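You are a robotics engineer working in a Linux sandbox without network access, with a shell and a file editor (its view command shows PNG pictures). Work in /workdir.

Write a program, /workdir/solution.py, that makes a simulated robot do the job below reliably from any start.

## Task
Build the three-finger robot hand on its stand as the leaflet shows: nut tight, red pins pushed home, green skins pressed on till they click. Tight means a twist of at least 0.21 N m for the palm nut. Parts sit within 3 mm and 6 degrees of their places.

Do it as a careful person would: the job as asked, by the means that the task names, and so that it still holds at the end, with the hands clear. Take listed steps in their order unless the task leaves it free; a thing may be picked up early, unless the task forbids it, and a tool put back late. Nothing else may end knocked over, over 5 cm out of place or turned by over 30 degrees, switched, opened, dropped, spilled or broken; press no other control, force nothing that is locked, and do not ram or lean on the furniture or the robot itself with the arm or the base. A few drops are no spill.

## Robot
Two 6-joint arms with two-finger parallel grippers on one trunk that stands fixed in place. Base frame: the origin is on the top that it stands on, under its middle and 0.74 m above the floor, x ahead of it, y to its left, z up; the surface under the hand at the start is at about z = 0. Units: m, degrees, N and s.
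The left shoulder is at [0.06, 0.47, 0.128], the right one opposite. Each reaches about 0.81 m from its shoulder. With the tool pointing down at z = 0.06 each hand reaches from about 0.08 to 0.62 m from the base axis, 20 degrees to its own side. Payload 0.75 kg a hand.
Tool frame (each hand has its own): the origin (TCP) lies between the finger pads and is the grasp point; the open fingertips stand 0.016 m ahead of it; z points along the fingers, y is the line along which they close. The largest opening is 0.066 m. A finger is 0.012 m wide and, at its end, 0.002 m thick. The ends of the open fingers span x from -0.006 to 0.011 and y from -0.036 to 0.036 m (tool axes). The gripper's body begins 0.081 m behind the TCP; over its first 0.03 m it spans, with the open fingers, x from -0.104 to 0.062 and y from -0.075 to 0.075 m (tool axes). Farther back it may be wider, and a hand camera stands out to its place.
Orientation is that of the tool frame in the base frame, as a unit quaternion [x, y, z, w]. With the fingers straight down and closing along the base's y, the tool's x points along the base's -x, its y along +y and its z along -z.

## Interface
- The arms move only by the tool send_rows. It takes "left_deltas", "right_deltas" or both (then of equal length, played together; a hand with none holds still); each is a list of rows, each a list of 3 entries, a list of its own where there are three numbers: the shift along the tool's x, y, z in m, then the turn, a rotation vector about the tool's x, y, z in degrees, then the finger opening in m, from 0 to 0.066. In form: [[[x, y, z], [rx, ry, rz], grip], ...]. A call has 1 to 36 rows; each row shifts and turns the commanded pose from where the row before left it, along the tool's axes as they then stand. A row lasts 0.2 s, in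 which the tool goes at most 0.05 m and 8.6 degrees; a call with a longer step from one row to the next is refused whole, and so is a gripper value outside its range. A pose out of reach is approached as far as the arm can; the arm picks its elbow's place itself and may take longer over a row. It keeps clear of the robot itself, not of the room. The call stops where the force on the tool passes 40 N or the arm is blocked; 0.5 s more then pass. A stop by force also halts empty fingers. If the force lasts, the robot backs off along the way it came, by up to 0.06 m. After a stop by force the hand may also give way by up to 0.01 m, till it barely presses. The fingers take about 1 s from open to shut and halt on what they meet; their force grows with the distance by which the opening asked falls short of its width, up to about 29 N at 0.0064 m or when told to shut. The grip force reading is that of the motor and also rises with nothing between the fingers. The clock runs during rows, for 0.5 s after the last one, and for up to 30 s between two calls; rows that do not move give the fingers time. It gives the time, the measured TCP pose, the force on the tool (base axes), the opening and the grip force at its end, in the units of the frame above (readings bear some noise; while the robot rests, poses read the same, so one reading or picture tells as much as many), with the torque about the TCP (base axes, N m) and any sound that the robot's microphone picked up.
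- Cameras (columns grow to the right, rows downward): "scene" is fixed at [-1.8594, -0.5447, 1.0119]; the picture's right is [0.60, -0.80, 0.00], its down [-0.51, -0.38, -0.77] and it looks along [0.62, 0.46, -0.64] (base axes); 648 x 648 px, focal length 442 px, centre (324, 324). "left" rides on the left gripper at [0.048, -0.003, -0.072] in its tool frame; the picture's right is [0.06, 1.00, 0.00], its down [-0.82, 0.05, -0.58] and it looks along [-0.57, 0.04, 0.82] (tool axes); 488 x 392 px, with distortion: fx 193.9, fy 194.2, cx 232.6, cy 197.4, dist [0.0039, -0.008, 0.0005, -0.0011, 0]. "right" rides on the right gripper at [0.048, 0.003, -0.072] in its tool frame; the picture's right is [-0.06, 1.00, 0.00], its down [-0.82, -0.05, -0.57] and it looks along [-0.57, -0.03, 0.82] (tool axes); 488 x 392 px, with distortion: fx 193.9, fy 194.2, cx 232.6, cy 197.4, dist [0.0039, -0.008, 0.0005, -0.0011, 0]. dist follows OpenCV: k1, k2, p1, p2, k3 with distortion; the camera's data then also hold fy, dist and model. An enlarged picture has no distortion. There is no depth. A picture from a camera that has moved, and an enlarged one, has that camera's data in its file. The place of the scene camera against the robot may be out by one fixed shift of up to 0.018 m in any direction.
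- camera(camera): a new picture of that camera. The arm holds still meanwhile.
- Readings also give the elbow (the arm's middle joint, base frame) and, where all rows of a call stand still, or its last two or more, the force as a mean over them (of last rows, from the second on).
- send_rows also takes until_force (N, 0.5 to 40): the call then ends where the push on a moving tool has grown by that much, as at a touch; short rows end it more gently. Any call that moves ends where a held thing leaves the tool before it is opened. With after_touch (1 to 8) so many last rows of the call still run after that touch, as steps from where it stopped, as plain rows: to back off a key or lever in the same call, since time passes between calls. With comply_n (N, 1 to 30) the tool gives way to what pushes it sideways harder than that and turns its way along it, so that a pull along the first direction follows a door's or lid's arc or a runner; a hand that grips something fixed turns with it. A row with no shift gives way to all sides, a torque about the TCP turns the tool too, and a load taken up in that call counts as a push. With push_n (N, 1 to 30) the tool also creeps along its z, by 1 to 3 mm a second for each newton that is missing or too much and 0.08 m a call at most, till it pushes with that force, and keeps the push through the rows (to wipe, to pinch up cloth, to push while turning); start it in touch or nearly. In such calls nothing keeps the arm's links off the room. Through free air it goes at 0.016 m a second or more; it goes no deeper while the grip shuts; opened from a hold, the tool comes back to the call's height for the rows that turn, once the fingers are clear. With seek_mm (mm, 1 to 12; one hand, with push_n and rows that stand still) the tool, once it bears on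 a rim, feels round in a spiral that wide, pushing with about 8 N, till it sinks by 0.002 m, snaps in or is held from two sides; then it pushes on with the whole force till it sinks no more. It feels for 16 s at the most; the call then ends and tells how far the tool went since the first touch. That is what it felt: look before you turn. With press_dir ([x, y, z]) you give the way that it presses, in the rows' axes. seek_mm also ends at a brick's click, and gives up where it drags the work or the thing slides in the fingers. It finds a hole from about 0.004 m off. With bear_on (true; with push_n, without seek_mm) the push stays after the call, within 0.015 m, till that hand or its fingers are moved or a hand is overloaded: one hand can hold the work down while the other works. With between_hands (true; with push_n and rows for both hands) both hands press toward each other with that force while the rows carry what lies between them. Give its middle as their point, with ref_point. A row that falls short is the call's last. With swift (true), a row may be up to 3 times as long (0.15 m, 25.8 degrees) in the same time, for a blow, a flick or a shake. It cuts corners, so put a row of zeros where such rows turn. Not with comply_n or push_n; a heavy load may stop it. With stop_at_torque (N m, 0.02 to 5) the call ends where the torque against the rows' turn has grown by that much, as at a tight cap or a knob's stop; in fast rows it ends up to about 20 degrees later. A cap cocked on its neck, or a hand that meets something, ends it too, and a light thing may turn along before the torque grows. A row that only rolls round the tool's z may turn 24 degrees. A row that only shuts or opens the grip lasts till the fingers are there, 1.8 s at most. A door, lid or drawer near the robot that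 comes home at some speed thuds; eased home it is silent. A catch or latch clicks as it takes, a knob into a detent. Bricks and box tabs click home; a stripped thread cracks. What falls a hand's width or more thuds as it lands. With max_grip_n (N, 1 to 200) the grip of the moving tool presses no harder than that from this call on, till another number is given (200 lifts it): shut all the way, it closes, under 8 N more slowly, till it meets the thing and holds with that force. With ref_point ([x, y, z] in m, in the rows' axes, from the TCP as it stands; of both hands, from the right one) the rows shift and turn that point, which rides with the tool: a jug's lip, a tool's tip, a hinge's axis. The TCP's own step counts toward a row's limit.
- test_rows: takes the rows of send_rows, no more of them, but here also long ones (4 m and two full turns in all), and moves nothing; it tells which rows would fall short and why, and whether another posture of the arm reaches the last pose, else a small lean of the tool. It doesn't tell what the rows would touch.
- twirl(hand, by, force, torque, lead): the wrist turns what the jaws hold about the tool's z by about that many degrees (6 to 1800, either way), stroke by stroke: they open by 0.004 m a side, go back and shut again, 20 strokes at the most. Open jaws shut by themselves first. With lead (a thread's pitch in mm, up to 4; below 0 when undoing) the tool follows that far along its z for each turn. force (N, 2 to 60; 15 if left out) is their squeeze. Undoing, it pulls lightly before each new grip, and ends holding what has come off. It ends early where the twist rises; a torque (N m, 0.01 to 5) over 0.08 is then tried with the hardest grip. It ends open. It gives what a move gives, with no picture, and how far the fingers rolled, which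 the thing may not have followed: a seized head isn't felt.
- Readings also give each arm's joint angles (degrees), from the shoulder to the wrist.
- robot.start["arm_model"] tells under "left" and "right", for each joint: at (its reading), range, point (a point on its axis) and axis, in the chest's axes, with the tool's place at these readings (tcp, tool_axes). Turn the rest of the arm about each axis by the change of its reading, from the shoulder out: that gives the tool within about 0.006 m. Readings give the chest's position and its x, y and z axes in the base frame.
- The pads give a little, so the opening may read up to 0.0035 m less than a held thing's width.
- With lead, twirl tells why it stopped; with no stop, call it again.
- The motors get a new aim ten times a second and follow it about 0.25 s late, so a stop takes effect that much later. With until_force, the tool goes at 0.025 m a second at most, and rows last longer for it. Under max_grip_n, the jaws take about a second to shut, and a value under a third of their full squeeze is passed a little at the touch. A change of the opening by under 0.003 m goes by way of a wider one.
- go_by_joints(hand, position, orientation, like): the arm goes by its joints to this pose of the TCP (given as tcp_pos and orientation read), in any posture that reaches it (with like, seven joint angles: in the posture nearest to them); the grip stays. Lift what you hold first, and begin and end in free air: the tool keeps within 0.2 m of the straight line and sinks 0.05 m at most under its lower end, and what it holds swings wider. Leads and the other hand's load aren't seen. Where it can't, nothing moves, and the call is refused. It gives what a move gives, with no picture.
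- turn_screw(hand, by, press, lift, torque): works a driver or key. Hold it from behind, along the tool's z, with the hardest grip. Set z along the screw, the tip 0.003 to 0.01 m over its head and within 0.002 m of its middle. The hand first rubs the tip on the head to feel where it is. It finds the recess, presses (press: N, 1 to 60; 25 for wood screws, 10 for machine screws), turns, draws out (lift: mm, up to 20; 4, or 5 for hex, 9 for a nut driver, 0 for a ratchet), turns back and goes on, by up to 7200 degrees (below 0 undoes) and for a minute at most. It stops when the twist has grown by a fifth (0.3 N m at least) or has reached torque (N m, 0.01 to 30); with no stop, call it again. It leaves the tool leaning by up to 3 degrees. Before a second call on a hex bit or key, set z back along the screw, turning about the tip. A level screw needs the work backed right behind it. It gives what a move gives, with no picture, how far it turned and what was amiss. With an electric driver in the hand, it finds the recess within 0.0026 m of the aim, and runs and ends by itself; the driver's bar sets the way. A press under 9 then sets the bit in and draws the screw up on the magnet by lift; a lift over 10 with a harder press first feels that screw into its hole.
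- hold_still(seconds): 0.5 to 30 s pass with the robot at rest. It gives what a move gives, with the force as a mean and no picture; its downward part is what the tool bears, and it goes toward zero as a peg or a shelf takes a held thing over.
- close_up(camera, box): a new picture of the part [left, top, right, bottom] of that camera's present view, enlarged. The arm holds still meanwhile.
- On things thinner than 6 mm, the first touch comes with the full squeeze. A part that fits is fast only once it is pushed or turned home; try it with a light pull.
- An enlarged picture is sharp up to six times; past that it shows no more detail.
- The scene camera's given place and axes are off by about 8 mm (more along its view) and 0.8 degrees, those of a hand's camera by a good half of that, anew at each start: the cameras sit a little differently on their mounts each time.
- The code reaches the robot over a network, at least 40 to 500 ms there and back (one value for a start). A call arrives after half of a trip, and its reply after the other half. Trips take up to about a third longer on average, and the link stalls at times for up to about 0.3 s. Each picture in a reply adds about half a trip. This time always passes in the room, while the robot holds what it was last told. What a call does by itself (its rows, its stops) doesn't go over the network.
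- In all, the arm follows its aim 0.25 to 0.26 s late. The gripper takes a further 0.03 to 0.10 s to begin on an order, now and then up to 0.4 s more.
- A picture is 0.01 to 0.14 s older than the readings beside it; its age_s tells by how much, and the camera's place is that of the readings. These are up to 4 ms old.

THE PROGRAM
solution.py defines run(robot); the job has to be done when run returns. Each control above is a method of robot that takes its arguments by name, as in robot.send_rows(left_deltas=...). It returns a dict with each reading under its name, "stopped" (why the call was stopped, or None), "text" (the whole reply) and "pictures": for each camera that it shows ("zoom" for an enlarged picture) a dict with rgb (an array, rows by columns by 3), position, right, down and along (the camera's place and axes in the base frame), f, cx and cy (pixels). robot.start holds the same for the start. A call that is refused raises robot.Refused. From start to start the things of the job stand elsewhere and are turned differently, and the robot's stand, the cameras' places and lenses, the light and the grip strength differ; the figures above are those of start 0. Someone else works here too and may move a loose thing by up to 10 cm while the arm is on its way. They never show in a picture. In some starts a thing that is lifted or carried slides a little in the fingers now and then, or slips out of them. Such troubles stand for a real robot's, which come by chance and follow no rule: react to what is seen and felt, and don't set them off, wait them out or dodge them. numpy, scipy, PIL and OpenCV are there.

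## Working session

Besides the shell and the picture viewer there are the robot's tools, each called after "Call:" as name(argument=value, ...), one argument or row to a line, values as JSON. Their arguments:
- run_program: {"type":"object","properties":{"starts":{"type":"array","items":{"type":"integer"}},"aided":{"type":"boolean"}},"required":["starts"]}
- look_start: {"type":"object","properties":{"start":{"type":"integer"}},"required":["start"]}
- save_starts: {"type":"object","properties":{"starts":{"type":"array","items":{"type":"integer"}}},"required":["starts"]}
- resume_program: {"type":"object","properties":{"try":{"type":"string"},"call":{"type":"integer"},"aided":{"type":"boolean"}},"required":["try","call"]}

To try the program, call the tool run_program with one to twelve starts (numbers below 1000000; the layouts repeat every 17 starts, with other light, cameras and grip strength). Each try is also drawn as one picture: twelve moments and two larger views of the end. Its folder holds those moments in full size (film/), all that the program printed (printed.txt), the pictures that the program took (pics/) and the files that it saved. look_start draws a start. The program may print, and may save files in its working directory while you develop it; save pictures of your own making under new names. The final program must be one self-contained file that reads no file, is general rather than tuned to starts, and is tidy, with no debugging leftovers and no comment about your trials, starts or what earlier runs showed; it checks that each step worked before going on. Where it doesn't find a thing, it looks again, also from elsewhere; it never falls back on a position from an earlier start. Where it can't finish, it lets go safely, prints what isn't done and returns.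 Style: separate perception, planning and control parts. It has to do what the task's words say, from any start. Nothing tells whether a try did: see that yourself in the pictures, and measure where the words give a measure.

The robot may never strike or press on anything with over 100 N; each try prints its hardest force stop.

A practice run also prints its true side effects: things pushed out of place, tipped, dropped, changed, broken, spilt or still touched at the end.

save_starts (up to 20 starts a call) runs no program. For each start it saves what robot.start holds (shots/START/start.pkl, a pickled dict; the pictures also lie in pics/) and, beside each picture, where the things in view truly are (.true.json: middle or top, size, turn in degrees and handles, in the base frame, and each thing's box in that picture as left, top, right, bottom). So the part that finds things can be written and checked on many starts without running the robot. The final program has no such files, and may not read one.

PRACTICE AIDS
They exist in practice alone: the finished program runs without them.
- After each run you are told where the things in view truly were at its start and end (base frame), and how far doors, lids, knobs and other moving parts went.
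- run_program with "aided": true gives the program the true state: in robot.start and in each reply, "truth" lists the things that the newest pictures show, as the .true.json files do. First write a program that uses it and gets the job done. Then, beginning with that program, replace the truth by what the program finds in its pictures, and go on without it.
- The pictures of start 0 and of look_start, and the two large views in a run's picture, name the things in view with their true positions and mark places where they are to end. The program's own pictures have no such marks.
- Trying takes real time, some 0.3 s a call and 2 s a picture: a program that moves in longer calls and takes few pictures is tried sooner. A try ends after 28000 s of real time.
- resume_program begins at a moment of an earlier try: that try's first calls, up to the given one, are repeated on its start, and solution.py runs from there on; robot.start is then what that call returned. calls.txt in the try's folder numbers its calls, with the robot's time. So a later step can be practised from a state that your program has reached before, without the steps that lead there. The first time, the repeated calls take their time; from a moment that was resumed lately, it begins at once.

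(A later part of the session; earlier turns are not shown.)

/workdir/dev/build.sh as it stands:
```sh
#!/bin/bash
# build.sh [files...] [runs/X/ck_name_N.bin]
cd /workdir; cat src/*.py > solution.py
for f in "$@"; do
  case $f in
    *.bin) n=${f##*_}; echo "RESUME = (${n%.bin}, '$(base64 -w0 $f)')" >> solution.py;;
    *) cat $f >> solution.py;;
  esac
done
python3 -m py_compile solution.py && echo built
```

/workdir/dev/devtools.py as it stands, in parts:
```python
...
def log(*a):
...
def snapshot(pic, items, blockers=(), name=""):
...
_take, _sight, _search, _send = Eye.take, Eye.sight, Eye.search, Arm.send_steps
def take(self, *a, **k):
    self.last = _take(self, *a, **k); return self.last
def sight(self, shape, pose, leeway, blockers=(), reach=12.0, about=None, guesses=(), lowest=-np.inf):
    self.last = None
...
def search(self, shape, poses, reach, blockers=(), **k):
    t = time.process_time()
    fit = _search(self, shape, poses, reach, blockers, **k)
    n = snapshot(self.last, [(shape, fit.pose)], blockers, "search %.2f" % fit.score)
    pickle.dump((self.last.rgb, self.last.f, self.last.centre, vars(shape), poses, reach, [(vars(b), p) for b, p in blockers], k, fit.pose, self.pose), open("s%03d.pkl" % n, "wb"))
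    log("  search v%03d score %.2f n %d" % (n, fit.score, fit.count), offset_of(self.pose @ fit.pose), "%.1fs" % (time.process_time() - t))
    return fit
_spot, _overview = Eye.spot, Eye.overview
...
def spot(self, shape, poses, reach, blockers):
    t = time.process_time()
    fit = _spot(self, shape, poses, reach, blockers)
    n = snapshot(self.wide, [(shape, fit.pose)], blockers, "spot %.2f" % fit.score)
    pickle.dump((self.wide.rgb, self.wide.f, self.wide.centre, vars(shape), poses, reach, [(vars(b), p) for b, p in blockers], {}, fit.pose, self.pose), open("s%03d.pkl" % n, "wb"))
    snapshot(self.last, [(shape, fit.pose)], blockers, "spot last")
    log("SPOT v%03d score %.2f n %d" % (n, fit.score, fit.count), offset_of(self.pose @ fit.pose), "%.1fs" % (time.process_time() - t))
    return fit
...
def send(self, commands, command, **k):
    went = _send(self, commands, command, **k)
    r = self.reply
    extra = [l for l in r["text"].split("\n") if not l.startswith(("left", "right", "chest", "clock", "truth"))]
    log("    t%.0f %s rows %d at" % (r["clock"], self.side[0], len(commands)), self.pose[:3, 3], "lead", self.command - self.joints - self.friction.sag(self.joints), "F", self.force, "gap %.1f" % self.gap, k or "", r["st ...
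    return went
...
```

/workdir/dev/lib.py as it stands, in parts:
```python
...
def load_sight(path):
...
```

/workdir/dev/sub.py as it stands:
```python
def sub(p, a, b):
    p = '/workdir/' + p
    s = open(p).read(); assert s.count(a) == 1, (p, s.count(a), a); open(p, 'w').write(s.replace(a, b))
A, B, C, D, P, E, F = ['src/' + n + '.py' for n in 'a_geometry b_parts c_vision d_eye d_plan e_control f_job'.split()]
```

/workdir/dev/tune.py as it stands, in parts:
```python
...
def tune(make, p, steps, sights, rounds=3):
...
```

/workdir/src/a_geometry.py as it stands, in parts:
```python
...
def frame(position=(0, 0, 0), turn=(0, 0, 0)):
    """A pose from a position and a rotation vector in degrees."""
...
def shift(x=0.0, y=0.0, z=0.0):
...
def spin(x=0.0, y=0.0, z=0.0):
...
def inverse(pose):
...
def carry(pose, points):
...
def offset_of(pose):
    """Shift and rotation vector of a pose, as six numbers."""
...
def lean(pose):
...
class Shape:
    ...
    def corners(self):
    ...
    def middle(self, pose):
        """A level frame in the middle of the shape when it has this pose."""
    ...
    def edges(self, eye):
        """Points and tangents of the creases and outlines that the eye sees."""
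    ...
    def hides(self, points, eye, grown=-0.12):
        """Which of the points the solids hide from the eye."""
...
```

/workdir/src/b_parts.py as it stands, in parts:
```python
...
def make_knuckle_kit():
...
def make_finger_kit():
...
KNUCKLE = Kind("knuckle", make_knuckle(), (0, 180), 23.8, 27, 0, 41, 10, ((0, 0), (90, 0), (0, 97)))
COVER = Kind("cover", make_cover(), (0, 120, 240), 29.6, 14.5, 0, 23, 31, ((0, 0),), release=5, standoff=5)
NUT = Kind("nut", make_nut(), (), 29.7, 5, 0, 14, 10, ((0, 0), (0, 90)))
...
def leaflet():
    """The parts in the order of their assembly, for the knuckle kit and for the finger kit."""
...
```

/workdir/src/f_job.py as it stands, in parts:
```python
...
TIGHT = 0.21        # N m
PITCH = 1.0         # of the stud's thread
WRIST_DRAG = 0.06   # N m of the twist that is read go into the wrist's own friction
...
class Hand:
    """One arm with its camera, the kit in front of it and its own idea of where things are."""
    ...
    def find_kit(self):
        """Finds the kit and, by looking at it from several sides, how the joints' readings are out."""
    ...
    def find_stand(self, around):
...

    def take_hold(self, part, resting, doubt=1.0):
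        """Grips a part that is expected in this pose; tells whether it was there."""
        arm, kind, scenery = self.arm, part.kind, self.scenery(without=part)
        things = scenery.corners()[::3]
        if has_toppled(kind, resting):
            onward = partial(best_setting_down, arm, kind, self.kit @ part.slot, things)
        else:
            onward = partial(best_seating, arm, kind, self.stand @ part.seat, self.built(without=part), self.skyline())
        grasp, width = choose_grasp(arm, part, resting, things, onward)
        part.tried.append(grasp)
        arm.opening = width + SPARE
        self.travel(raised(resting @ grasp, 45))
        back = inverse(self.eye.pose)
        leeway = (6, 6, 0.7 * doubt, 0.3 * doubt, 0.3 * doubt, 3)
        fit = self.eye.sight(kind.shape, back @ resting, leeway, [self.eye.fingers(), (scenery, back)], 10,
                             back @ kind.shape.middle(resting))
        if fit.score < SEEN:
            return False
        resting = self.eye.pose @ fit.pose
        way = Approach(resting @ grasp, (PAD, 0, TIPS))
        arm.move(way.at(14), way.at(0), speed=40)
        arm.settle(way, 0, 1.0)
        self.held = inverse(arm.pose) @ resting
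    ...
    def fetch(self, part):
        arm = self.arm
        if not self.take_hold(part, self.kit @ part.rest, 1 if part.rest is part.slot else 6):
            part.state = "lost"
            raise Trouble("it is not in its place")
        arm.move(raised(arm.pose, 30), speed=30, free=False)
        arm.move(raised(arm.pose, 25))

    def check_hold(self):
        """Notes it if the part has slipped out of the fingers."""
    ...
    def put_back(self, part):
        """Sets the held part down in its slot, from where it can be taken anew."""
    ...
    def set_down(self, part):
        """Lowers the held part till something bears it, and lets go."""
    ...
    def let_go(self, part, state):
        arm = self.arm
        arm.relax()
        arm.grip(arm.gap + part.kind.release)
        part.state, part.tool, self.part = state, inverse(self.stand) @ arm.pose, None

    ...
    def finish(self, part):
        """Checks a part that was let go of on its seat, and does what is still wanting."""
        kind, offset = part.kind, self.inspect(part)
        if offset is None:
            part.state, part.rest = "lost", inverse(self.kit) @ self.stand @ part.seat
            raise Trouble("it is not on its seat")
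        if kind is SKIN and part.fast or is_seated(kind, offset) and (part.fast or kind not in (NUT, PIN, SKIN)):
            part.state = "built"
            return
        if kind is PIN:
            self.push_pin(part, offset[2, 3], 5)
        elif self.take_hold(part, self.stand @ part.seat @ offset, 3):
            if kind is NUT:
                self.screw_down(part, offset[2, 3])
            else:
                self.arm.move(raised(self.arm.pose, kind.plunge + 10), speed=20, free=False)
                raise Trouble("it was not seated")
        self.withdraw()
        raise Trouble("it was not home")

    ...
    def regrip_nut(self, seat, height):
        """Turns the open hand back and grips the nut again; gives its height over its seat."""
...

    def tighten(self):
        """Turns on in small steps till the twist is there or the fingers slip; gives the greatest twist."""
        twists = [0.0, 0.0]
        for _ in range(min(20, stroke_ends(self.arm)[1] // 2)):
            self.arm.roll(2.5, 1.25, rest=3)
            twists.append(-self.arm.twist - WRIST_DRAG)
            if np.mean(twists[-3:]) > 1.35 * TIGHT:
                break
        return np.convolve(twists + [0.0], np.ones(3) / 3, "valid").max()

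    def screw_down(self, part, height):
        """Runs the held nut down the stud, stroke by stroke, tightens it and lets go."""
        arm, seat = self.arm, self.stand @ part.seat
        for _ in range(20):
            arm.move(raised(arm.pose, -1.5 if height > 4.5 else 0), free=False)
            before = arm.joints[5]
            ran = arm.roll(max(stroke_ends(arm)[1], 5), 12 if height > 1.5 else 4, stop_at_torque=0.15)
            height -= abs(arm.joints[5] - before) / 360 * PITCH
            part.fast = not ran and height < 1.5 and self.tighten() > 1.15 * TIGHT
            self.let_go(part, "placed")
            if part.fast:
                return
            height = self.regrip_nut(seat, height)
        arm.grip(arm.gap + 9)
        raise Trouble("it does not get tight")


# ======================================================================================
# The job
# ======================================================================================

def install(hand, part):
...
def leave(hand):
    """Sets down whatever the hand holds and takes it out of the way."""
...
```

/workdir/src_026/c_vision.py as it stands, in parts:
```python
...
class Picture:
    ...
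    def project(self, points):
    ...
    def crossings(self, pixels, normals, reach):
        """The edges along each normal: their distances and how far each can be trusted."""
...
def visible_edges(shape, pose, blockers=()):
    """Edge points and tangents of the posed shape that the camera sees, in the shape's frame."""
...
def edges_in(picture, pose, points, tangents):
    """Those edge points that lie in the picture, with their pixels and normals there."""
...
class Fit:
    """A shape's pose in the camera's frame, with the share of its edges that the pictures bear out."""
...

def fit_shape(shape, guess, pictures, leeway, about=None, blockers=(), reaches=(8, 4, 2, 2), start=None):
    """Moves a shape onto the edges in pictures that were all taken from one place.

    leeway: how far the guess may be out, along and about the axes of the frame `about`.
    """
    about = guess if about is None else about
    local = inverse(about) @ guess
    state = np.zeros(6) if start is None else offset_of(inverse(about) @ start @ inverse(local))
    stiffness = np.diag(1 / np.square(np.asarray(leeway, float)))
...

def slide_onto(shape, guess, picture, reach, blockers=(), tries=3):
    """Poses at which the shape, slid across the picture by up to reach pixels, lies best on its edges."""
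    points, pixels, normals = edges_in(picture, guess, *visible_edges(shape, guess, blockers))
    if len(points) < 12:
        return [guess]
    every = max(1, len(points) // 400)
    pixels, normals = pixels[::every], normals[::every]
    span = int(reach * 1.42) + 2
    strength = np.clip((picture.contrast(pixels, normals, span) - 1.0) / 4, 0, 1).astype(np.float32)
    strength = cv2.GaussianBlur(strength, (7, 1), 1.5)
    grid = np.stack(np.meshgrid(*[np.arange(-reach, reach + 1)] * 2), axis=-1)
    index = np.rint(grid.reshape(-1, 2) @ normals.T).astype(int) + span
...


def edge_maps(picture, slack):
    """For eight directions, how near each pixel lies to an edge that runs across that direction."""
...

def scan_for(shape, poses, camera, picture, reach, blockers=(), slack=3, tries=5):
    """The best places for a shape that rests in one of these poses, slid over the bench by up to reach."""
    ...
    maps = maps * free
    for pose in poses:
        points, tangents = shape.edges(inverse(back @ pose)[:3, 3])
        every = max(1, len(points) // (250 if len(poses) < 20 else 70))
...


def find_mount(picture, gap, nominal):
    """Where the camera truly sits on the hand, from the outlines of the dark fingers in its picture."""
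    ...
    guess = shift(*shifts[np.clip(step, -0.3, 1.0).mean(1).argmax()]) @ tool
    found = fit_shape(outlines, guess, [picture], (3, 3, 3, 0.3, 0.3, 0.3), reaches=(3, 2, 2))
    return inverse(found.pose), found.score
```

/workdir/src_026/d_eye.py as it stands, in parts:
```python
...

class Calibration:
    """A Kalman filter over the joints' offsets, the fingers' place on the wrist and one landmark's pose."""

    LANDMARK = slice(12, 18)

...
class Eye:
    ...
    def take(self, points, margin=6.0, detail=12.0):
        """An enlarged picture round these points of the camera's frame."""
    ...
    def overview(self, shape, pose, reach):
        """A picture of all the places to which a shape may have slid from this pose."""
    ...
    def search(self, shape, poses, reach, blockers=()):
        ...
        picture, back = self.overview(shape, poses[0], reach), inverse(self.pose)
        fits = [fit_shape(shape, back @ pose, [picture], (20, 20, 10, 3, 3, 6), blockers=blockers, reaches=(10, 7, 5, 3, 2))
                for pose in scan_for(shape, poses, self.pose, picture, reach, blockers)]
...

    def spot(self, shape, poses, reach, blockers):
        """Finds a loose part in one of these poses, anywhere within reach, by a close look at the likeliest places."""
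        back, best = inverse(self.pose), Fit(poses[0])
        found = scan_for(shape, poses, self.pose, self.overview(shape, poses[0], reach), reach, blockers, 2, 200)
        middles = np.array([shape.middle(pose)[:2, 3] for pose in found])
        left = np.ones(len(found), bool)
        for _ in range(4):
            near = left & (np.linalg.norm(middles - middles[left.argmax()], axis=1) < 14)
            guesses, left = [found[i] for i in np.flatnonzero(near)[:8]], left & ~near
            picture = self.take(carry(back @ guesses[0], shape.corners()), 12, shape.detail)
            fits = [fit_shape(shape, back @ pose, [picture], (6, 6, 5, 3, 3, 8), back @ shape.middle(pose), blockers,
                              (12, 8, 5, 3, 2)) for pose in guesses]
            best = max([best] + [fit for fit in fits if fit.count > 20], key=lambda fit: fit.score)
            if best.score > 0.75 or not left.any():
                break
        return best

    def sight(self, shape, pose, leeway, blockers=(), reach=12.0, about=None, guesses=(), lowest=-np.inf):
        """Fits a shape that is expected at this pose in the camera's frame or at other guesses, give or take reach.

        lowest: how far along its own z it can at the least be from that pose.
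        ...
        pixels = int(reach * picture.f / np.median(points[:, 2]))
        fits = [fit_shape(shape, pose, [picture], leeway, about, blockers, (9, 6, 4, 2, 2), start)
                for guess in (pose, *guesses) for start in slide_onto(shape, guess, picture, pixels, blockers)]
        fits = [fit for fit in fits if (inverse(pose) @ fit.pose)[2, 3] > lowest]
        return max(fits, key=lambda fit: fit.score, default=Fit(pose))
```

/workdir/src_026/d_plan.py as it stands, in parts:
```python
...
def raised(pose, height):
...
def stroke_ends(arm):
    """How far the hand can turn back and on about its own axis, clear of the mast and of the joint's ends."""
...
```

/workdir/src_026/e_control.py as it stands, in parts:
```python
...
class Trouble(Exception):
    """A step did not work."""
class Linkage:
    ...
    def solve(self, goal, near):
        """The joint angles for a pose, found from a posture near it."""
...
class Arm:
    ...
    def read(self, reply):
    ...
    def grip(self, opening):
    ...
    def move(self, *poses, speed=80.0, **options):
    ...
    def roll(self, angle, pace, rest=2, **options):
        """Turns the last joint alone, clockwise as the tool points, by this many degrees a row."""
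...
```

View /tmp/m.png

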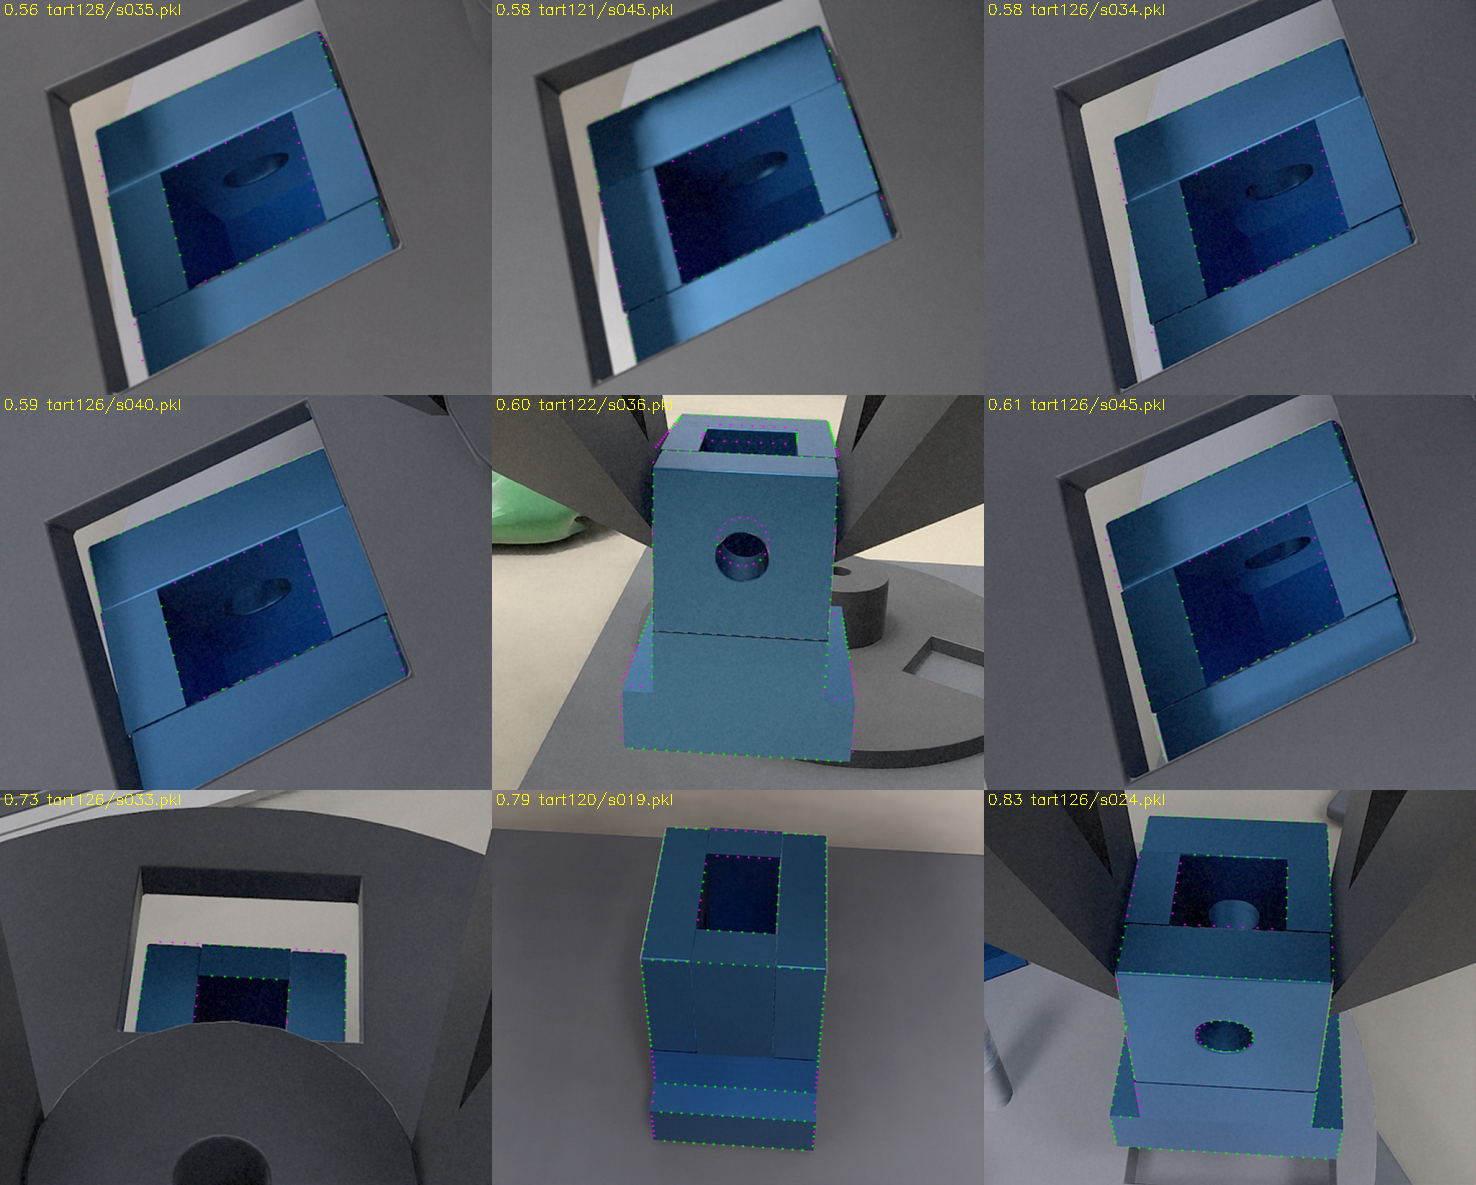

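```bash
cd /workdir && grep -n "sight v0[23][0-9]\|SPOT\|HOLD\|PART" runs/026_start122/log.txt | sed 's/  */ /g' | sed -n 1,40p | cut -c1-170; grep -E "v0(15|21|29|34|36) " runs/026_start122/truth.txt | grep -i knuck | cut -c1-120; cat > /tmp/t2.py <<'EOF'
import sys, time; sys.path.insert(0, '/workdir/dev')
from lib import *
k = KNUCKLE.shape
def sight(picture, shape, pose, leeway, blockers, reach, about, guesses, reaches=(9, 6, 4, 2, 2)):
    points = carry(pose, visible_edges(shape, pose, blockers)[0])
    pixels = int(reach * picture.f / np.median(points[:, 2]))
    fits = [fit_shape(shape, pose, [picture], leeway, about, blockers, reaches, start) for guess in (pose, *guesses) for start in slide_onto(shape, guess, picture, pixels, blockers)]
    return sorted(fits, key=lambda f: -f.score)
for n in (21, 29):
    pic, shape, pose, leeway, blockers, kw, fitted, cam = load_sight('/workdir/runs/026_start122/s%03d.pkl' % n)
    ab = kw['about']; print(n, 'guess', offset_of(cam @ pose))
    for name, lw, gs, rs in (('same', leeway, [], (9, 6, 4, 2, 2)), ('loose', (6, 6, 5, 6, 6, 5), [], (9, 6, 4, 2, 2)), ('loose wide', (6, 6, 5, 6, 6, 5), [], (24, 16, 10, 6, 4, 2, 2)),
                         ('tilts', (6, 6, 5, 6, 6, 5), [ab @ spin(*t) @ inverse(ab) @ pose for t in ((8, 0), (-8, 0), (0, 8), (0, -8))], (9, 6, 4, 2, 2))):
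        t = time.time(); fits = sight(pic, k, pose, lw, blockers, 10, ab, gs, rs)
        print('  ', name, ['%.2f' % f.score for f in fits[:4]], offset_of(cam @ fits[0].pose), '%.1fs' % (time.time() - t))
EOF
python3 /tmp/t2.py
```

```text
9:PART knuckle 0 loose t26 call 8
16:HOLD True [ 3.21 0. 42.39 0.12 179.86 0.07] gap 23.6 33.3 lean 0 base 50 [ 90.84 -18.93 146.91 -0.32 52.48 -2.43]
21:PART knuckle 0 lost t46 call 15
30:SPOT v009 score 0.72 n 119 [ 55.46 280.79 3.51 0.94 0.06 87.12] 8.2s
31:PART knuckle 0 loose t73 call 28
37:HOLD True [ 3.88 -0. 42.47 179.93 0.2 -0.17] gap 23.6 32.9 lean 0 base 51 [ 90.43 -18.69 146.88 0.4 52.04 -3.12]
43:PART knuckle 0 lost t100 call 35
52:SPOT v015 score 0.49 n 140 [ 86.11 253. 17.24 -75.97 75.37 64.43] 9.3s
54:SPOT v017 score 0.48 n 110 [ 26. 334.97 22.56 78.41 73.72 -67.38] 8.0s
56:SPOT v019 score 0.73 n 167 [ 72.19 279.43 20.34 67.84 71.88 66.47] 9.5s
57:PART knuckle 0 loose t161 call 60
59: sight v021 x5.1 score 0.43 n 200 off [-3.29 -1.33 -1.01 -2.62 1.54 -2.08]
60:HOLD False gap 32.7 0.0 lean 40 base 44 [ 45.19 -2.89 136.79 29.71 77. 28.48]
62:PART knuckle 0 lost t180 call 62
66: sight v023 x1.9 score 0.90 n 1312 off [ 0.12 -0.06 -0.73 0.03 0.01 0.23]
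68: sight v024 x1.5 score 0.89 n 1033 off [-0.15 -0.37 -0.06 -0.16 0.03 -0.02]
71:SPOT v025 score 0.48 n 135 [ 86.4 278.35 8.19 -3.85 -1.88 90.31] 9.1s
73:SPOT v027 score 0.68 n 137 [ 71.93 281.09 17.81 67.24 68.47 70.83] 9.6s
74:PART knuckle 0 loose t224 call 81
76: sight v029 x5.1 score 0.45 n 233 off [-4.45 2.12 0.51 -3.95 0.28 -3.25]
77:HOLD False gap 32.7 0.0 lean 40 base 47 [ 46.12 -2.47 135.63 28.48 77.97 32.14]
79:PART knuckle 0 lost t241 call 83
83: sight v031 x1.9 score 0.90 n 1313 off [ 0.02 0.84 -0.27 0.11 -0.03 0.1 ]
85: sight v032 x1.5 score 0.92 n 1028 off [ 0.42 0.08 -0.68 0.01 -0.11 0.03]
88:SPOT v033 score 0.70 n 164 [ 72.17 278.98 19.94 66.86 69.36 68.81] 9.1s
89:PART knuckle 0 loose t269 call 96
91: sight v035 x5.1 score 0.59 n 238 off [-2.12 3.57 1.71 -1.73 0.13 -0.21]
95:HOLD True [ 23.99 -0. 34.62 -101.74 -101.65 40.87] gap 21.5 32.9 lean 43 base 49 [ 44.56 6.94 137.23 31.74 71.66 23.22]
98:PART knuckle 0 ill held t296 call 102
100: sight v036 x3.6 score 0.54 n 237 off [-0.29 0.06 0.79 -0.96 0.51 -0.37]
101: sight v037 x3.3 score 0.71 n 237 off [-0.26 -2.06 0.37 -6.41 0.42 -0.15]
102: sight v038 x1.3 score 0.92 n 998 off [-4.18 7.73 0.33 0.27 0.14 -0.01]
114:PART knuckle 0 loose t324 call 115
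116: sight v039 x5.8 score 0.83 n 236 off [ 2.39 -2.78 -0.17 -0.4 0.25 -0.12]
120:HOLD True [ 3.41 -0. 43.78 -127.3 127.23 -0.01] gap 21.5 32.5 lean 0 base 35 [ 89.24 -18.97 146.54 -0.14 53.47 85.71]
123:PART knuckle 0 held t341 call 121
160:PART knuckle 0 placed t388 call 147
165:PART knuckle 1 loose t388 call 149
172:HOLD True [ 2.84 -0. 42.68 -127.04 127.14 0.13] gap 21.5 33.2 lean 1 base 100 [ 90.6 -6.65 134.97 0.03 52.83 87.09]
175:PART knuckle 1 held t407 call 156
44 t-1 v015 knuckle [ 94. 274.  23.] -91.0 81
44 t-1 v015 knuckle [ 52. 211.  28.] -94.0 0
44 t-1 v015 knuckle [ 48. 145.  28.] -94.0 0
44 t-1 v015 knuckle kit board [114. 206.   8.] -94.0 0
45 t-1 v015 knuckle [ 94. 274.  23.] -91.0 81
45 t-1 v015 knuckle [ 52. 211.  28.] -94.0 0
45 t-1 v015 knuckle [ 48. 145.  28.] -94.0 0
45 t-1 v015 knuckle kit board [114. 206.   8.] -94.0 0
46 t-1 v015 knuckle [ 94. 274.  23.] -91.0 81
46 t-1 v015 knuckle [ 52. 211.  28.] -94.0 0
46 t-1 v015 knuckle [ 48. 145.  28.] -94.0 0
46 t-1 v015 knuckle kit board [114. 206.   8.] -94.0 0
47 t-1 v015 knuckle [ 94. 274.  23.] -91.0 81
47 t-1 v015 knuckle [ 52. 211.  28.] -94.0 0
47 t-1 v015 knuckle [ 48. 145.  28.] -94.0 0
47 t-1 v015 knuckle kit board [114. 206.   8.] -94.0 0
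48 t-1 v015 knuckle [ 94. 274.  23.] -91.0 81
48 t-1 v015 knuckle [ 52. 211.  28.] -94.0 0
48 t-1 v015 knuckle [ 48. 145.  28.] -94.0 0
48 t-1 v015 knuckle kit board [114. 206.   8.] -94.0 0
62 t-1 v021 knuckle [ 94. 274.  23.] -91.0 81
62 t-1 v021 knuckle [ 52. 211.  28.] -94.0 0
62 t-1 v021 knuckle [ 48. 145.  28.] -94.0 0
62 t-1 v021 knuckle kit board [114. 206.   8.] -94.0 0
83 t-1 v029 knuckle [ 94. 274.  23.] -91.0 81
83 t-1 v029 knuckle [ 52. 211.  28.] -94.0 0
83 t-1 v029 knuckle [ 48. 145.  28.] -94.0 0
83 t-1 v029 knuckle kit board [114. 206.   8.] -94.0 0
104 t-1 v036 knuckle [ 47. 274.  72.] -94.0 5
104 t-1 v036 knuckle [ 52. 211.  28.] -94.0 0
104 t-1 v036 knuckle [ 48. 145.  28.] -94.0 0
104 t-1 v036 knuckle kit board [114. 206.   8.] -94.0 0
21 guess [ 72.19 279.43  20.34  67.84  71.88  66.47]
   same ['0.63', '0.50', '0.48'] [ 73.23 276.96  22.92  64.84  69.91  68.06] 0.2s
   loose ['0.72', '0.56', '0.55'] [ 73.8  277.18  23.27  64.8   67.49  70.42] 0.1s
   loose wide ['0.80', '0.78', '0.78'] [ 73.91 277.08  21.94  60.29  64.09  72.15] 0.1s
   tilts ['0.78', '0.72', '0.64', '0.63'] [ 73.91 277.08  21.93  60.3   64.09  72.16] 0.6s
29 guess [ 71.93 281.09  17.81  67.24  68.47  70.83]
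   same ['0.67', '0.47', '0.45'] [ 73.67 277.13  23.11  64.49  67.73  69.96] 0.1s
   loose ['0.67', '0.53', '0.49'] [ 73.69 277.12  23.12  64.45  67.7   70.  ] 0.1s
   loose wide ['0.76', '0.49', '0.49'] [ 73.79 277.06  21.62  60.31  63.87  72.26] 0.1s
   tilts ['0.78', '0.67', '0.67', '0.60'] [ 73.75 277.02  20.39  60.34  63.66  72.4 ] 0.6s
```

```bash
cd /workdir && cat > /tmp/p2.py <<'EOF'
import sys; sys.path.insert(0, '/workdir/dev')
from sub import *
s = open('/workdir/' + C).read()
a, b = s.index('def fit_shape('), s.index('def slide_onto(')
s = s[:a] + '''def fit_shape(shape, guess, picture, leeway, reaches, about=None, blockers=(), start=None):
    """Moves a shape onto the edges in a picture, seeking them within each reach in turn.

    leeway: how far the guess may be out, along and about the axes of the frame `about`.
    """
    about = guess if about is None else about
    local = inverse(about) @ guess
    state = np.zeros(6) if start is None else offset_of(inverse(about) @ start @ inverse(local))
    stiffness = np.diag(1 / np.square(np.asarray(leeway, float)))
    pose = about @ frame(state[:3], state[3:]) @ local
    for reach in reaches:
        points, pixels, normals = edges_in(picture, pose, *visible_edges(shape, pose, blockers))
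        if len(points) < 12:
            return Fit(pose)
        distance, trust = picture.crossings(pixels, normals, reach)
        for width in np.linspace(0.6, 0.35, 4) * reach:
            seen = carry(pose, points)
            errors = distance - ((picture.project(seen) - pixels) * normals).sum(1)[:, None]
            weights = trust * np.exp(-0.5 * np.square(errors / width))
            best = (np.arange(len(points)), weights.argmax(1))
            error, weight = errors[best], weights[best] / (2.0 * width) ** 2
            slope = np.c_[normals, -(normals * seen[:, :2]).sum(1) / seen[:, 2]] * picture.f / seen[:, 2:]
            slope, arm = slope @ about[:3, :3], carry(inverse(about), seen) - state[:3]
            jacobian = np.c_[slope, np.radians(np.cross(arm, slope))]
            system = stiffness + jacobian.T @ (jacobian * weight[:, None])
            state = state + np.linalg.solve(system, jacobian.T @ (weight * error) - stiffness @ state)
            pose = about @ frame(state[:3], state[3:]) @ local
    agreed = np.minimum(2 * trust[best], 1) * (np.abs(error) < 1.0)
    return Fit(pose, agreed.mean(), len(agreed), np.linalg.inv(system))


def fits_from(starts, shape, guess, picture, leeways, about, blockers):
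    """Fits from each start under each leeway; a later, looser leeway has to fit clearly better to score as much."""
    for rank, leeway in enumerate(np.atleast_2d(leeways)):
        reaches = [reach for reach in (24, 16, 9, 6, 4, 2, 2) if reach <= max(4 * leeway[3:5].max(), 9)]
        for start in starts:
            fit = fit_shape(shape, guess, picture, leeway, reaches, about, blockers, start)
            fit.score -= 0.04 * rank
            yield fit


''' + s[b:]
a, b = s.index('def scan_for('), s.index('def find_mount(')
s = s[:a] + '''def unexplained(picture, camera, height, blockers):
    """The pixels where the blockers neither show an edge nor hide what stands this high over the bench."""
    free = np.ones(picture.size[::-1], np.uint8)
    pixels = np.stack(np.meshgrid(*[np.arange(2, n, 4) for n in picture.size]), axis=-1)
    rays = picture.rays(pixels).reshape(-1, 3)
    level = rays * ((camera[2, 3] - height) / np.maximum(-rays @ camera[2, :3], 0.1))[:, None]
    for other, pose in blockers:
        hidden = other.hides(carry(inverse(pose), level), inverse(pose)[:3, 3], grown=1.0)
        free &= cv2.resize(hidden.reshape(pixels.shape[:2]).astype(np.uint8), tuple(picture.size)) == 0
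        seen = carry(pose, visible_edges(other, pose)[0])
        for pixel, depth in zip(picture.project(seen), seen[:, 2]):
            cv2.circle(free, tuple(np.rint(pixel).astype(int).tolist()), int(2 + 1.5 * picture.f / depth), 0, -1)
    return free


def scan_for(shape, poses, camera, picture, reach, blockers=(), slack=3, tries=5):
    """The best places for a shape that rests in one of these poses, slid over the bench by up to reach."""
    back, found = inverse(camera), []
    free = unexplained(picture, camera, carry(poses[0], shape.corners())[:, 2].min() + 12, blockers)
    maps = edge_maps(picture, slack) * np.pad(free, 1)
    step = slack * carry(back, poses[0][:3, 3])[2] / picture.f
    line = np.arange(-int(reach / step), int(reach / step) + 1) * step
    slides = np.stack(np.meshgrid(line, line, [0.0]), axis=-1).reshape(-1, 3)
''' + s[s.index('    for pose in poses:\n        points, tangents = shape.edges(inverse(back'):]
s = s.replace("fit_shape(outlines, guess, [picture], (3, 3, 3, 0.3, 0.3, 0.3), reaches=(3, 2, 2))", "fit_shape(outlines, guess, picture, (3, 3, 3, 0.3, 0.3, 0.3), (3, 2, 2))")
open('/workdir/' + C, 'w').write(s)

sub(D, "fit_shape(shape, back @ pose, [picture], (20, 20, 10, 3, 3, 6), blockers=blockers, reaches=(10, 7, 5, 3, 2))", "fit_shape(shape, back @ pose, picture, (20, 20, 10, 3, 3, 6), (10, 7, 5, 3, 2), blockers=blockers)")
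s = open('/workdir/' + D).read()
a, b = s.index('    def spot('), s.index('    def sight(')
s = s[:a] + '''    def spot(self, shape, poses, reach, blockers):
        """Finds a loose part in one of these poses, anywhere within reach, by a close look at the likeliest places."""
        camera, best = self.pose, Fit(poses[0])
        back, centre = inverse(camera), shape.middle(poses[0])[:2, 3]
        found = scan_for(shape, poses, camera, self.overview(shape, poses[0], reach), reach, blockers, 2, 200)
        middles = np.array([shape.middle(pose)[:2, 3] for pose in found])
        left = np.ones(len(found), bool)
        for _ in range(4):
            first = left.argmax()
            left &= np.linalg.norm(middles - middles[first], axis=1) > 16
            picture = self.take(carry(back @ found[first], shape.corners()), 18, min(shape.detail, 6))
            nearby = [shift(*middles[first] - centre) @ pose for pose in poses]
            for pose in scan_for(shape, nearby, camera, picture, 18, blockers, 4, 12):
                fits = fits_from([None], shape, back @ pose, picture, (LEVEL, ASKEW), back @ shape.middle(pose), blockers)
                best = max([best] + [fit for fit in fits if fit.count > 20], key=lambda fit: fit.score)
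            if best.score > 0.78 or not left.any():
                break
        return best

''' + s[b:]
s = s.replace('''        fits = [fit_shape(shape, pose, [picture], leeway, about, blockers, (9, 6, 4, 2, 2), start)
                for guess in (pose, *guesses) for start in slide_onto(shape, guess, picture, pixels, blockers)]
        fits = [fit for fit in fits if (inverse(pose) @ fit.pose)[2, 3] > lowest]
        return max(fits, key=lambda fit: fit.score, default=Fit(pose))''', '''        starts = [start for guess in (pose, *guesses) for start in slide_onto(shape, guess, picture, pixels, blockers)]
        fits = [fit for fit in fits_from(starts, shape, pose, picture, leeway, about, blockers)
                if (inverse(pose) @ fit.pose)[2, 3] > lowest]
        return max(fits, key=lambda fit: fit.score, default=Fit(pose))''')
s = s.replace('''class Calibration:''', '''IN_SLOT = (6, 6, 0.7, 0.3, 0.3, 3)     # the leeway of a part in its place in the kit,
LEVEL = (6, 6, 4, 0.4, 0.4, 8)          # of one that rests on some level face,
ASKEW = (6, 6, 5, 6, 6, 8)              # and of one that leans on something


class Calibration:''')
open('/workdir/' + D, 'w').write(s)

sub(F, "def take_hold(self, part, resting, doubt=1.0):", "def take_hold(self, part, resting, leeway):")
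sub(F, "        leeway = (6, 6, 0.7 * doubt, 0.3 * doubt, 0.3 * doubt, 3)\n", "")
sub(F, "self.kit @ part.rest, 1 if part.rest is part.slot else 6):", "self.kit @ part.rest, IN_SLOT if part.rest is part.slot else (LEVEL, ASKEW)):")
sub(F, "self.stand @ part.seat @ offset, 3):", "self.stand @ part.seat @ offset, (LEVEL, ASKEW)):")
s = open('/workdir/' + F).read()
a, b = s.index('    def tighten('), s.index('# ====', s.index('    def tighten('))
s = s[:a] + '''    def tighten(self):
        """Turns on in small steps till the twist is there or the fingers creep off; gives the greatest twist."""
        arm, twists, start = self.arm, [0.0, 0.0], self.arm.pose[:2, 3]
        for _ in range(min(14, stroke_ends(arm)[1] // 2)):
            arm.roll(2.5, 1.25, rest=3)
            twists.append(-arm.twist - WRIST_DRAG)
            if np.mean(twists[-3:]) > 1.35 * TIGHT or np.linalg.norm(arm.pose[:2, 3] - start) > 1.2:
                break
        return np.convolve(twists + [0.0], np.ones(3) / 3, "valid").max()

    def screw_down(self, part, height):
        """Runs the held nut down the stud, stroke by stroke, tightens it and lets go."""
        arm, seat, margin = self.arm, self.stand @ part.seat, 0.25
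        for _ in range(20):
            arm.move(raised(arm.pose, -1.5 if height > 4.5 else 0), free=False)
            before = arm.joints[5]
            ran = arm.roll(max(stroke_ends(arm)[1], 5), 12 if height > 1.5 else 4, stop_at_torque=0.15)
            height -= abs(arm.joints[5] - before) / 360 * PITCH
            if arm.gap < NUT.width - 6:
                raise Trouble("the fingers slid off it")
            if not ran and height < 1.5:
                part.fast, margin = self.tighten() > (1 + margin) * TIGHT, 0.7 * margin
            self.let_go(part, "placed")
            if part.fast:
                return
            height = self.regrip_nut(seat, height)
        arm.grip(arm.gap + 9)
        raise Trouble("it does not get tight")


''' + s[b:]
open('/workdir/' + F, 'w').write(s)
sub(F, "arm.grip(arm.gap + part.kind.release)", "arm.grip(max(arm.gap, part.kind.width - 3) + part.kind.release)")
EOF
python3 /tmp/p2.py && grep -n "fit_shape(" dev/*.py src/*.py | cut -c1-150; cat runs/026_start122/pics/045_zoom.json | cut -c1-600; cat dev/tune.py | head -30
```

```text
dev/ba.py:57:        f = fit_shape(shape, g, pics[:1], leeway, about=shift(*c), reaches=(14, 10, 7, 5, 3, 2), blockers=blockers)
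dev/ba.py:60:        best = fit_shape(shape, best.pose, pics, leeway, about=shift(*c), reaches=(5, 3, 2), blockers=blockers)
dev/tune.py:5:    f = fit_shape(shape, pose, [pic], leeway, blockers=blockers, reaches=(5,3,2), start=fitted)
src/c_vision.py:83:def fit_shape(shape, guess, picture, leeway, reaches, about=None, blockers=(), start=None):
src/c_vision.py:119:            fit = fit_shape(shape, guess, picture, leeway, reaches, about, blockers, start)
src/c_vision.py:208:    found = fit_shape(outlines, guess, picture, (3, 3, 3, 0.3, 0.3, 0.3), (3, 2, 2))
src/d_eye.py:107:        fits = [fit_shape(shape, back @ pose, picture, (20, 20, 10, 3, 3, 6), (10, 7, 5, 3, 2), blockers=blockers)
import sys; sys.path.insert(0,'/workdir/dev')
from lib import *
def quality(shape, s):
    pic,_,pose,leeway,blockers,k,fitted,cam = s
    f = fit_shape(shape, pose, [pic], leeway, blockers=blockers, reaches=(5,3,2), start=fitted)
    pts,px,nr = edges_in(pic,f.pose,*visible_edges(shape,f.pose,blockers))
    d,t = pic.crossings(px,nr,4)
    return (np.minimum(2*t,1)*np.exp(-0.5*(d/1.0)**2)).max(1).mean(), f
def tune(make, p, steps, sights, rounds=3):
    p=dict(p)
    def obj(p):
        sh=make(**p); return np.mean([quality(sh,s)[0] for s in sights])
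    best=obj(p); print('start',round(best,3))
    for r in range(rounds):
        for k,st in steps.items():
            for sg in (1,-1):
                moved=False
                while True:
                    q=dict(p); q[k]=round(q[k]+sg*st/1.6**r,3); v=obj(q)
                    if v>best+1e-4: best,p,moved=v,q,True
                    else: break
                if moved: break
        print(r,round(best,3),p,flush=True)
    sh=make(**p)
    print([round(quality(sh,s)[1].score,2) for s in sights])
    return pcat: runs/026_start122/pics/045_zoom.json: No such file or directory
```

```bash
cd /workdir && python3 - <<'EOF'
import sys; sys.path.insert(0, '/workdir/dev')
from sub import *
sub('dev/tune.py', "fit_shape(shape, pose, [pic], leeway, blockers=blockers, reaches=(5,3,2), start=fitted)", "fit_shape(shape, pose, pic, np.atleast_2d(leeway)[0], (5,3,2), blockers=blockers, start=fitted)")
sub('dev/devtools.py', '''    self.last = _take(self, *a, **k); return self.last
''', '''    self.last = _take(self, *a, **k); _taken.append(self.last); del _taken[:-8]; return self.last
_taken = []
''')
sub('dev/devtools.py', '''    t = time.process_time()
    fit = _spot(self, shape, poses, reach, blockers)
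''', '''    t = time.process_time(); _taken.clear()
    fit = _spot(self, shape, poses, reach, blockers)
''')
sub('dev/devtools.py', '''for b, p in blockers], {}, fit.pose, self.pose)''', '''for b, p in blockers], {"close": [(q.rgb, q.f, q.centre) for q in _taken[1:]]}, fit.pose, self.pose)''')
sub('dev/devtools.py', '''    log("SPOT v%03d score %.2f n %d" % (n, fit.score, fit.count), offset_of(self.pose @ fit.pose), "%.1fs" % (time.process_time() - t))''',
 '''    log("SPOT v%03d score %.2f n %d" % (n, fit.score, fit.count), shape.middle(self.pose @ fit.pose)[:3, 3], "lean %.0f" % lean(self.pose @ fit.pose), "looks %d %.1fs" % (len(_taken) - 1, time.process_time() - t))''')
sub('dev/devtools.py', '''"gap %.1f" % self.gap, k or ""''', '''"gap %.1f" % self.gap, "tw %.2f" % self.twist, k or ""''')
sub('dev/devtools.py', '''_taken = []
''', '''_taken = []
''')
s = open('/workdir/dev/devtools.py').read()
s = s.replace('''snapshot(self.last, [(shape, fit.pose)], blockers, "spot last")''', '''snapshot(max(_taken[1:], key=lambda q: -np.abs(q.project(shape.middle(fit.pose)[:3, 3]) - q.size / 2).max()), [(shape, fit.pose)], blockers, "spot close")''')
open('/workdir/dev/devtools.py', 'w').write(s)
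EOF
cat > dev/exp_drop.py <<'EOF'

def drop(hand, part, rng):
    arm = hand.arm
    if not hand.take_hold(part, hand.kit @ part.rest, IN_SLOT if part.rest is part.slot else (LEVEL, ASKEW)):
        part.state = "lost"; return
    h = rng.uniform(28, 55)
    arm.move(raised(arm.pose, h), speed=40, free=False)
    tilt = 0 if rng.random() < 0.3 or part.kind is COVER else rng.uniform(12, 30)
    a = rng.uniform(0, 6.28)
    try:
        arm.move(arm.pose @ spin(tilt * np.cos(a), tilt * np.sin(a)))
    except Trouble: pass
    arm.grip(arm.gap + 14)
    try: arm.move(raised(arm.pose, 25))
    except Trouble: pass
    log("DROP", part.kind.name, "h %.0f tilt %.0f" % (h, tilt))
    hand.check_hold()
    for e in arm.robot.camera(camera="scene").get("truth", []):
        if part.kind.name in e["name"] and "kit" not in e["name"]: log("  TRUE", e["name"], np.array(e["centre"]) * 1000, e.get("yaw"), e.get("tilt"))

def main(robot):
    rng = np.random.default_rng(int(robot.start["pictures"]["left"]["rgb"].sum()))
    palm, digits = leaflet(); parts = palm + digits
    for side, board, share, picks in (("left", make_knuckle_kit(), palm, [rng.integers(3), 4, 3]),
                                      ("right", make_finger_kit(), digits, [9 + rng.integers(3), 6 + rng.integers(3), 3 + rng.integers(3), rng.integers(3)])):
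        hand = Hand(robot, side, board, share, parts)
        hand.find_kit(); hand.find_stand(shift(175, -35))
        for i in picks:
            part = share[i]; t0 = hand.arm.reply["clock"]
            steps = {"lost": hand.look_for, "loose": hand.fetch, "ill held": hand.put_back}
            troubles = []
            try:
                drop(hand, part, rng)
            except Trouble as t:
                troubles.append("drop:" + str(t)[:40])
                if hand.part: hand.check_hold()
            while part.state != "held" and len(troubles) < 5:
                try: steps[part.state](part)
                except Trouble as t:
                    troubles.append(str(t)[:40])
                    if "nowhere" in str(t): troubles += [""] * 2
                    if hand.part: hand.check_hold()
            ok = part.state == "held"
            try:
                if hand.part: hand.put_back(part)
            except Trouble as t:
                troubles.append("back:" + str(t)[:40])
                if hand.part:
                    try: hand.set_down(part)
                    except Trouble: pass
            log("RESULT", part.kind.name, "OK" if ok else "FAIL", "%.0fs" % (hand.arm.reply["clock"] - t0), troubles)
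        leave(hand)
EOF
dev/build.sh dev/devtools.py dev/exp_drop.py
```

```text
built
```

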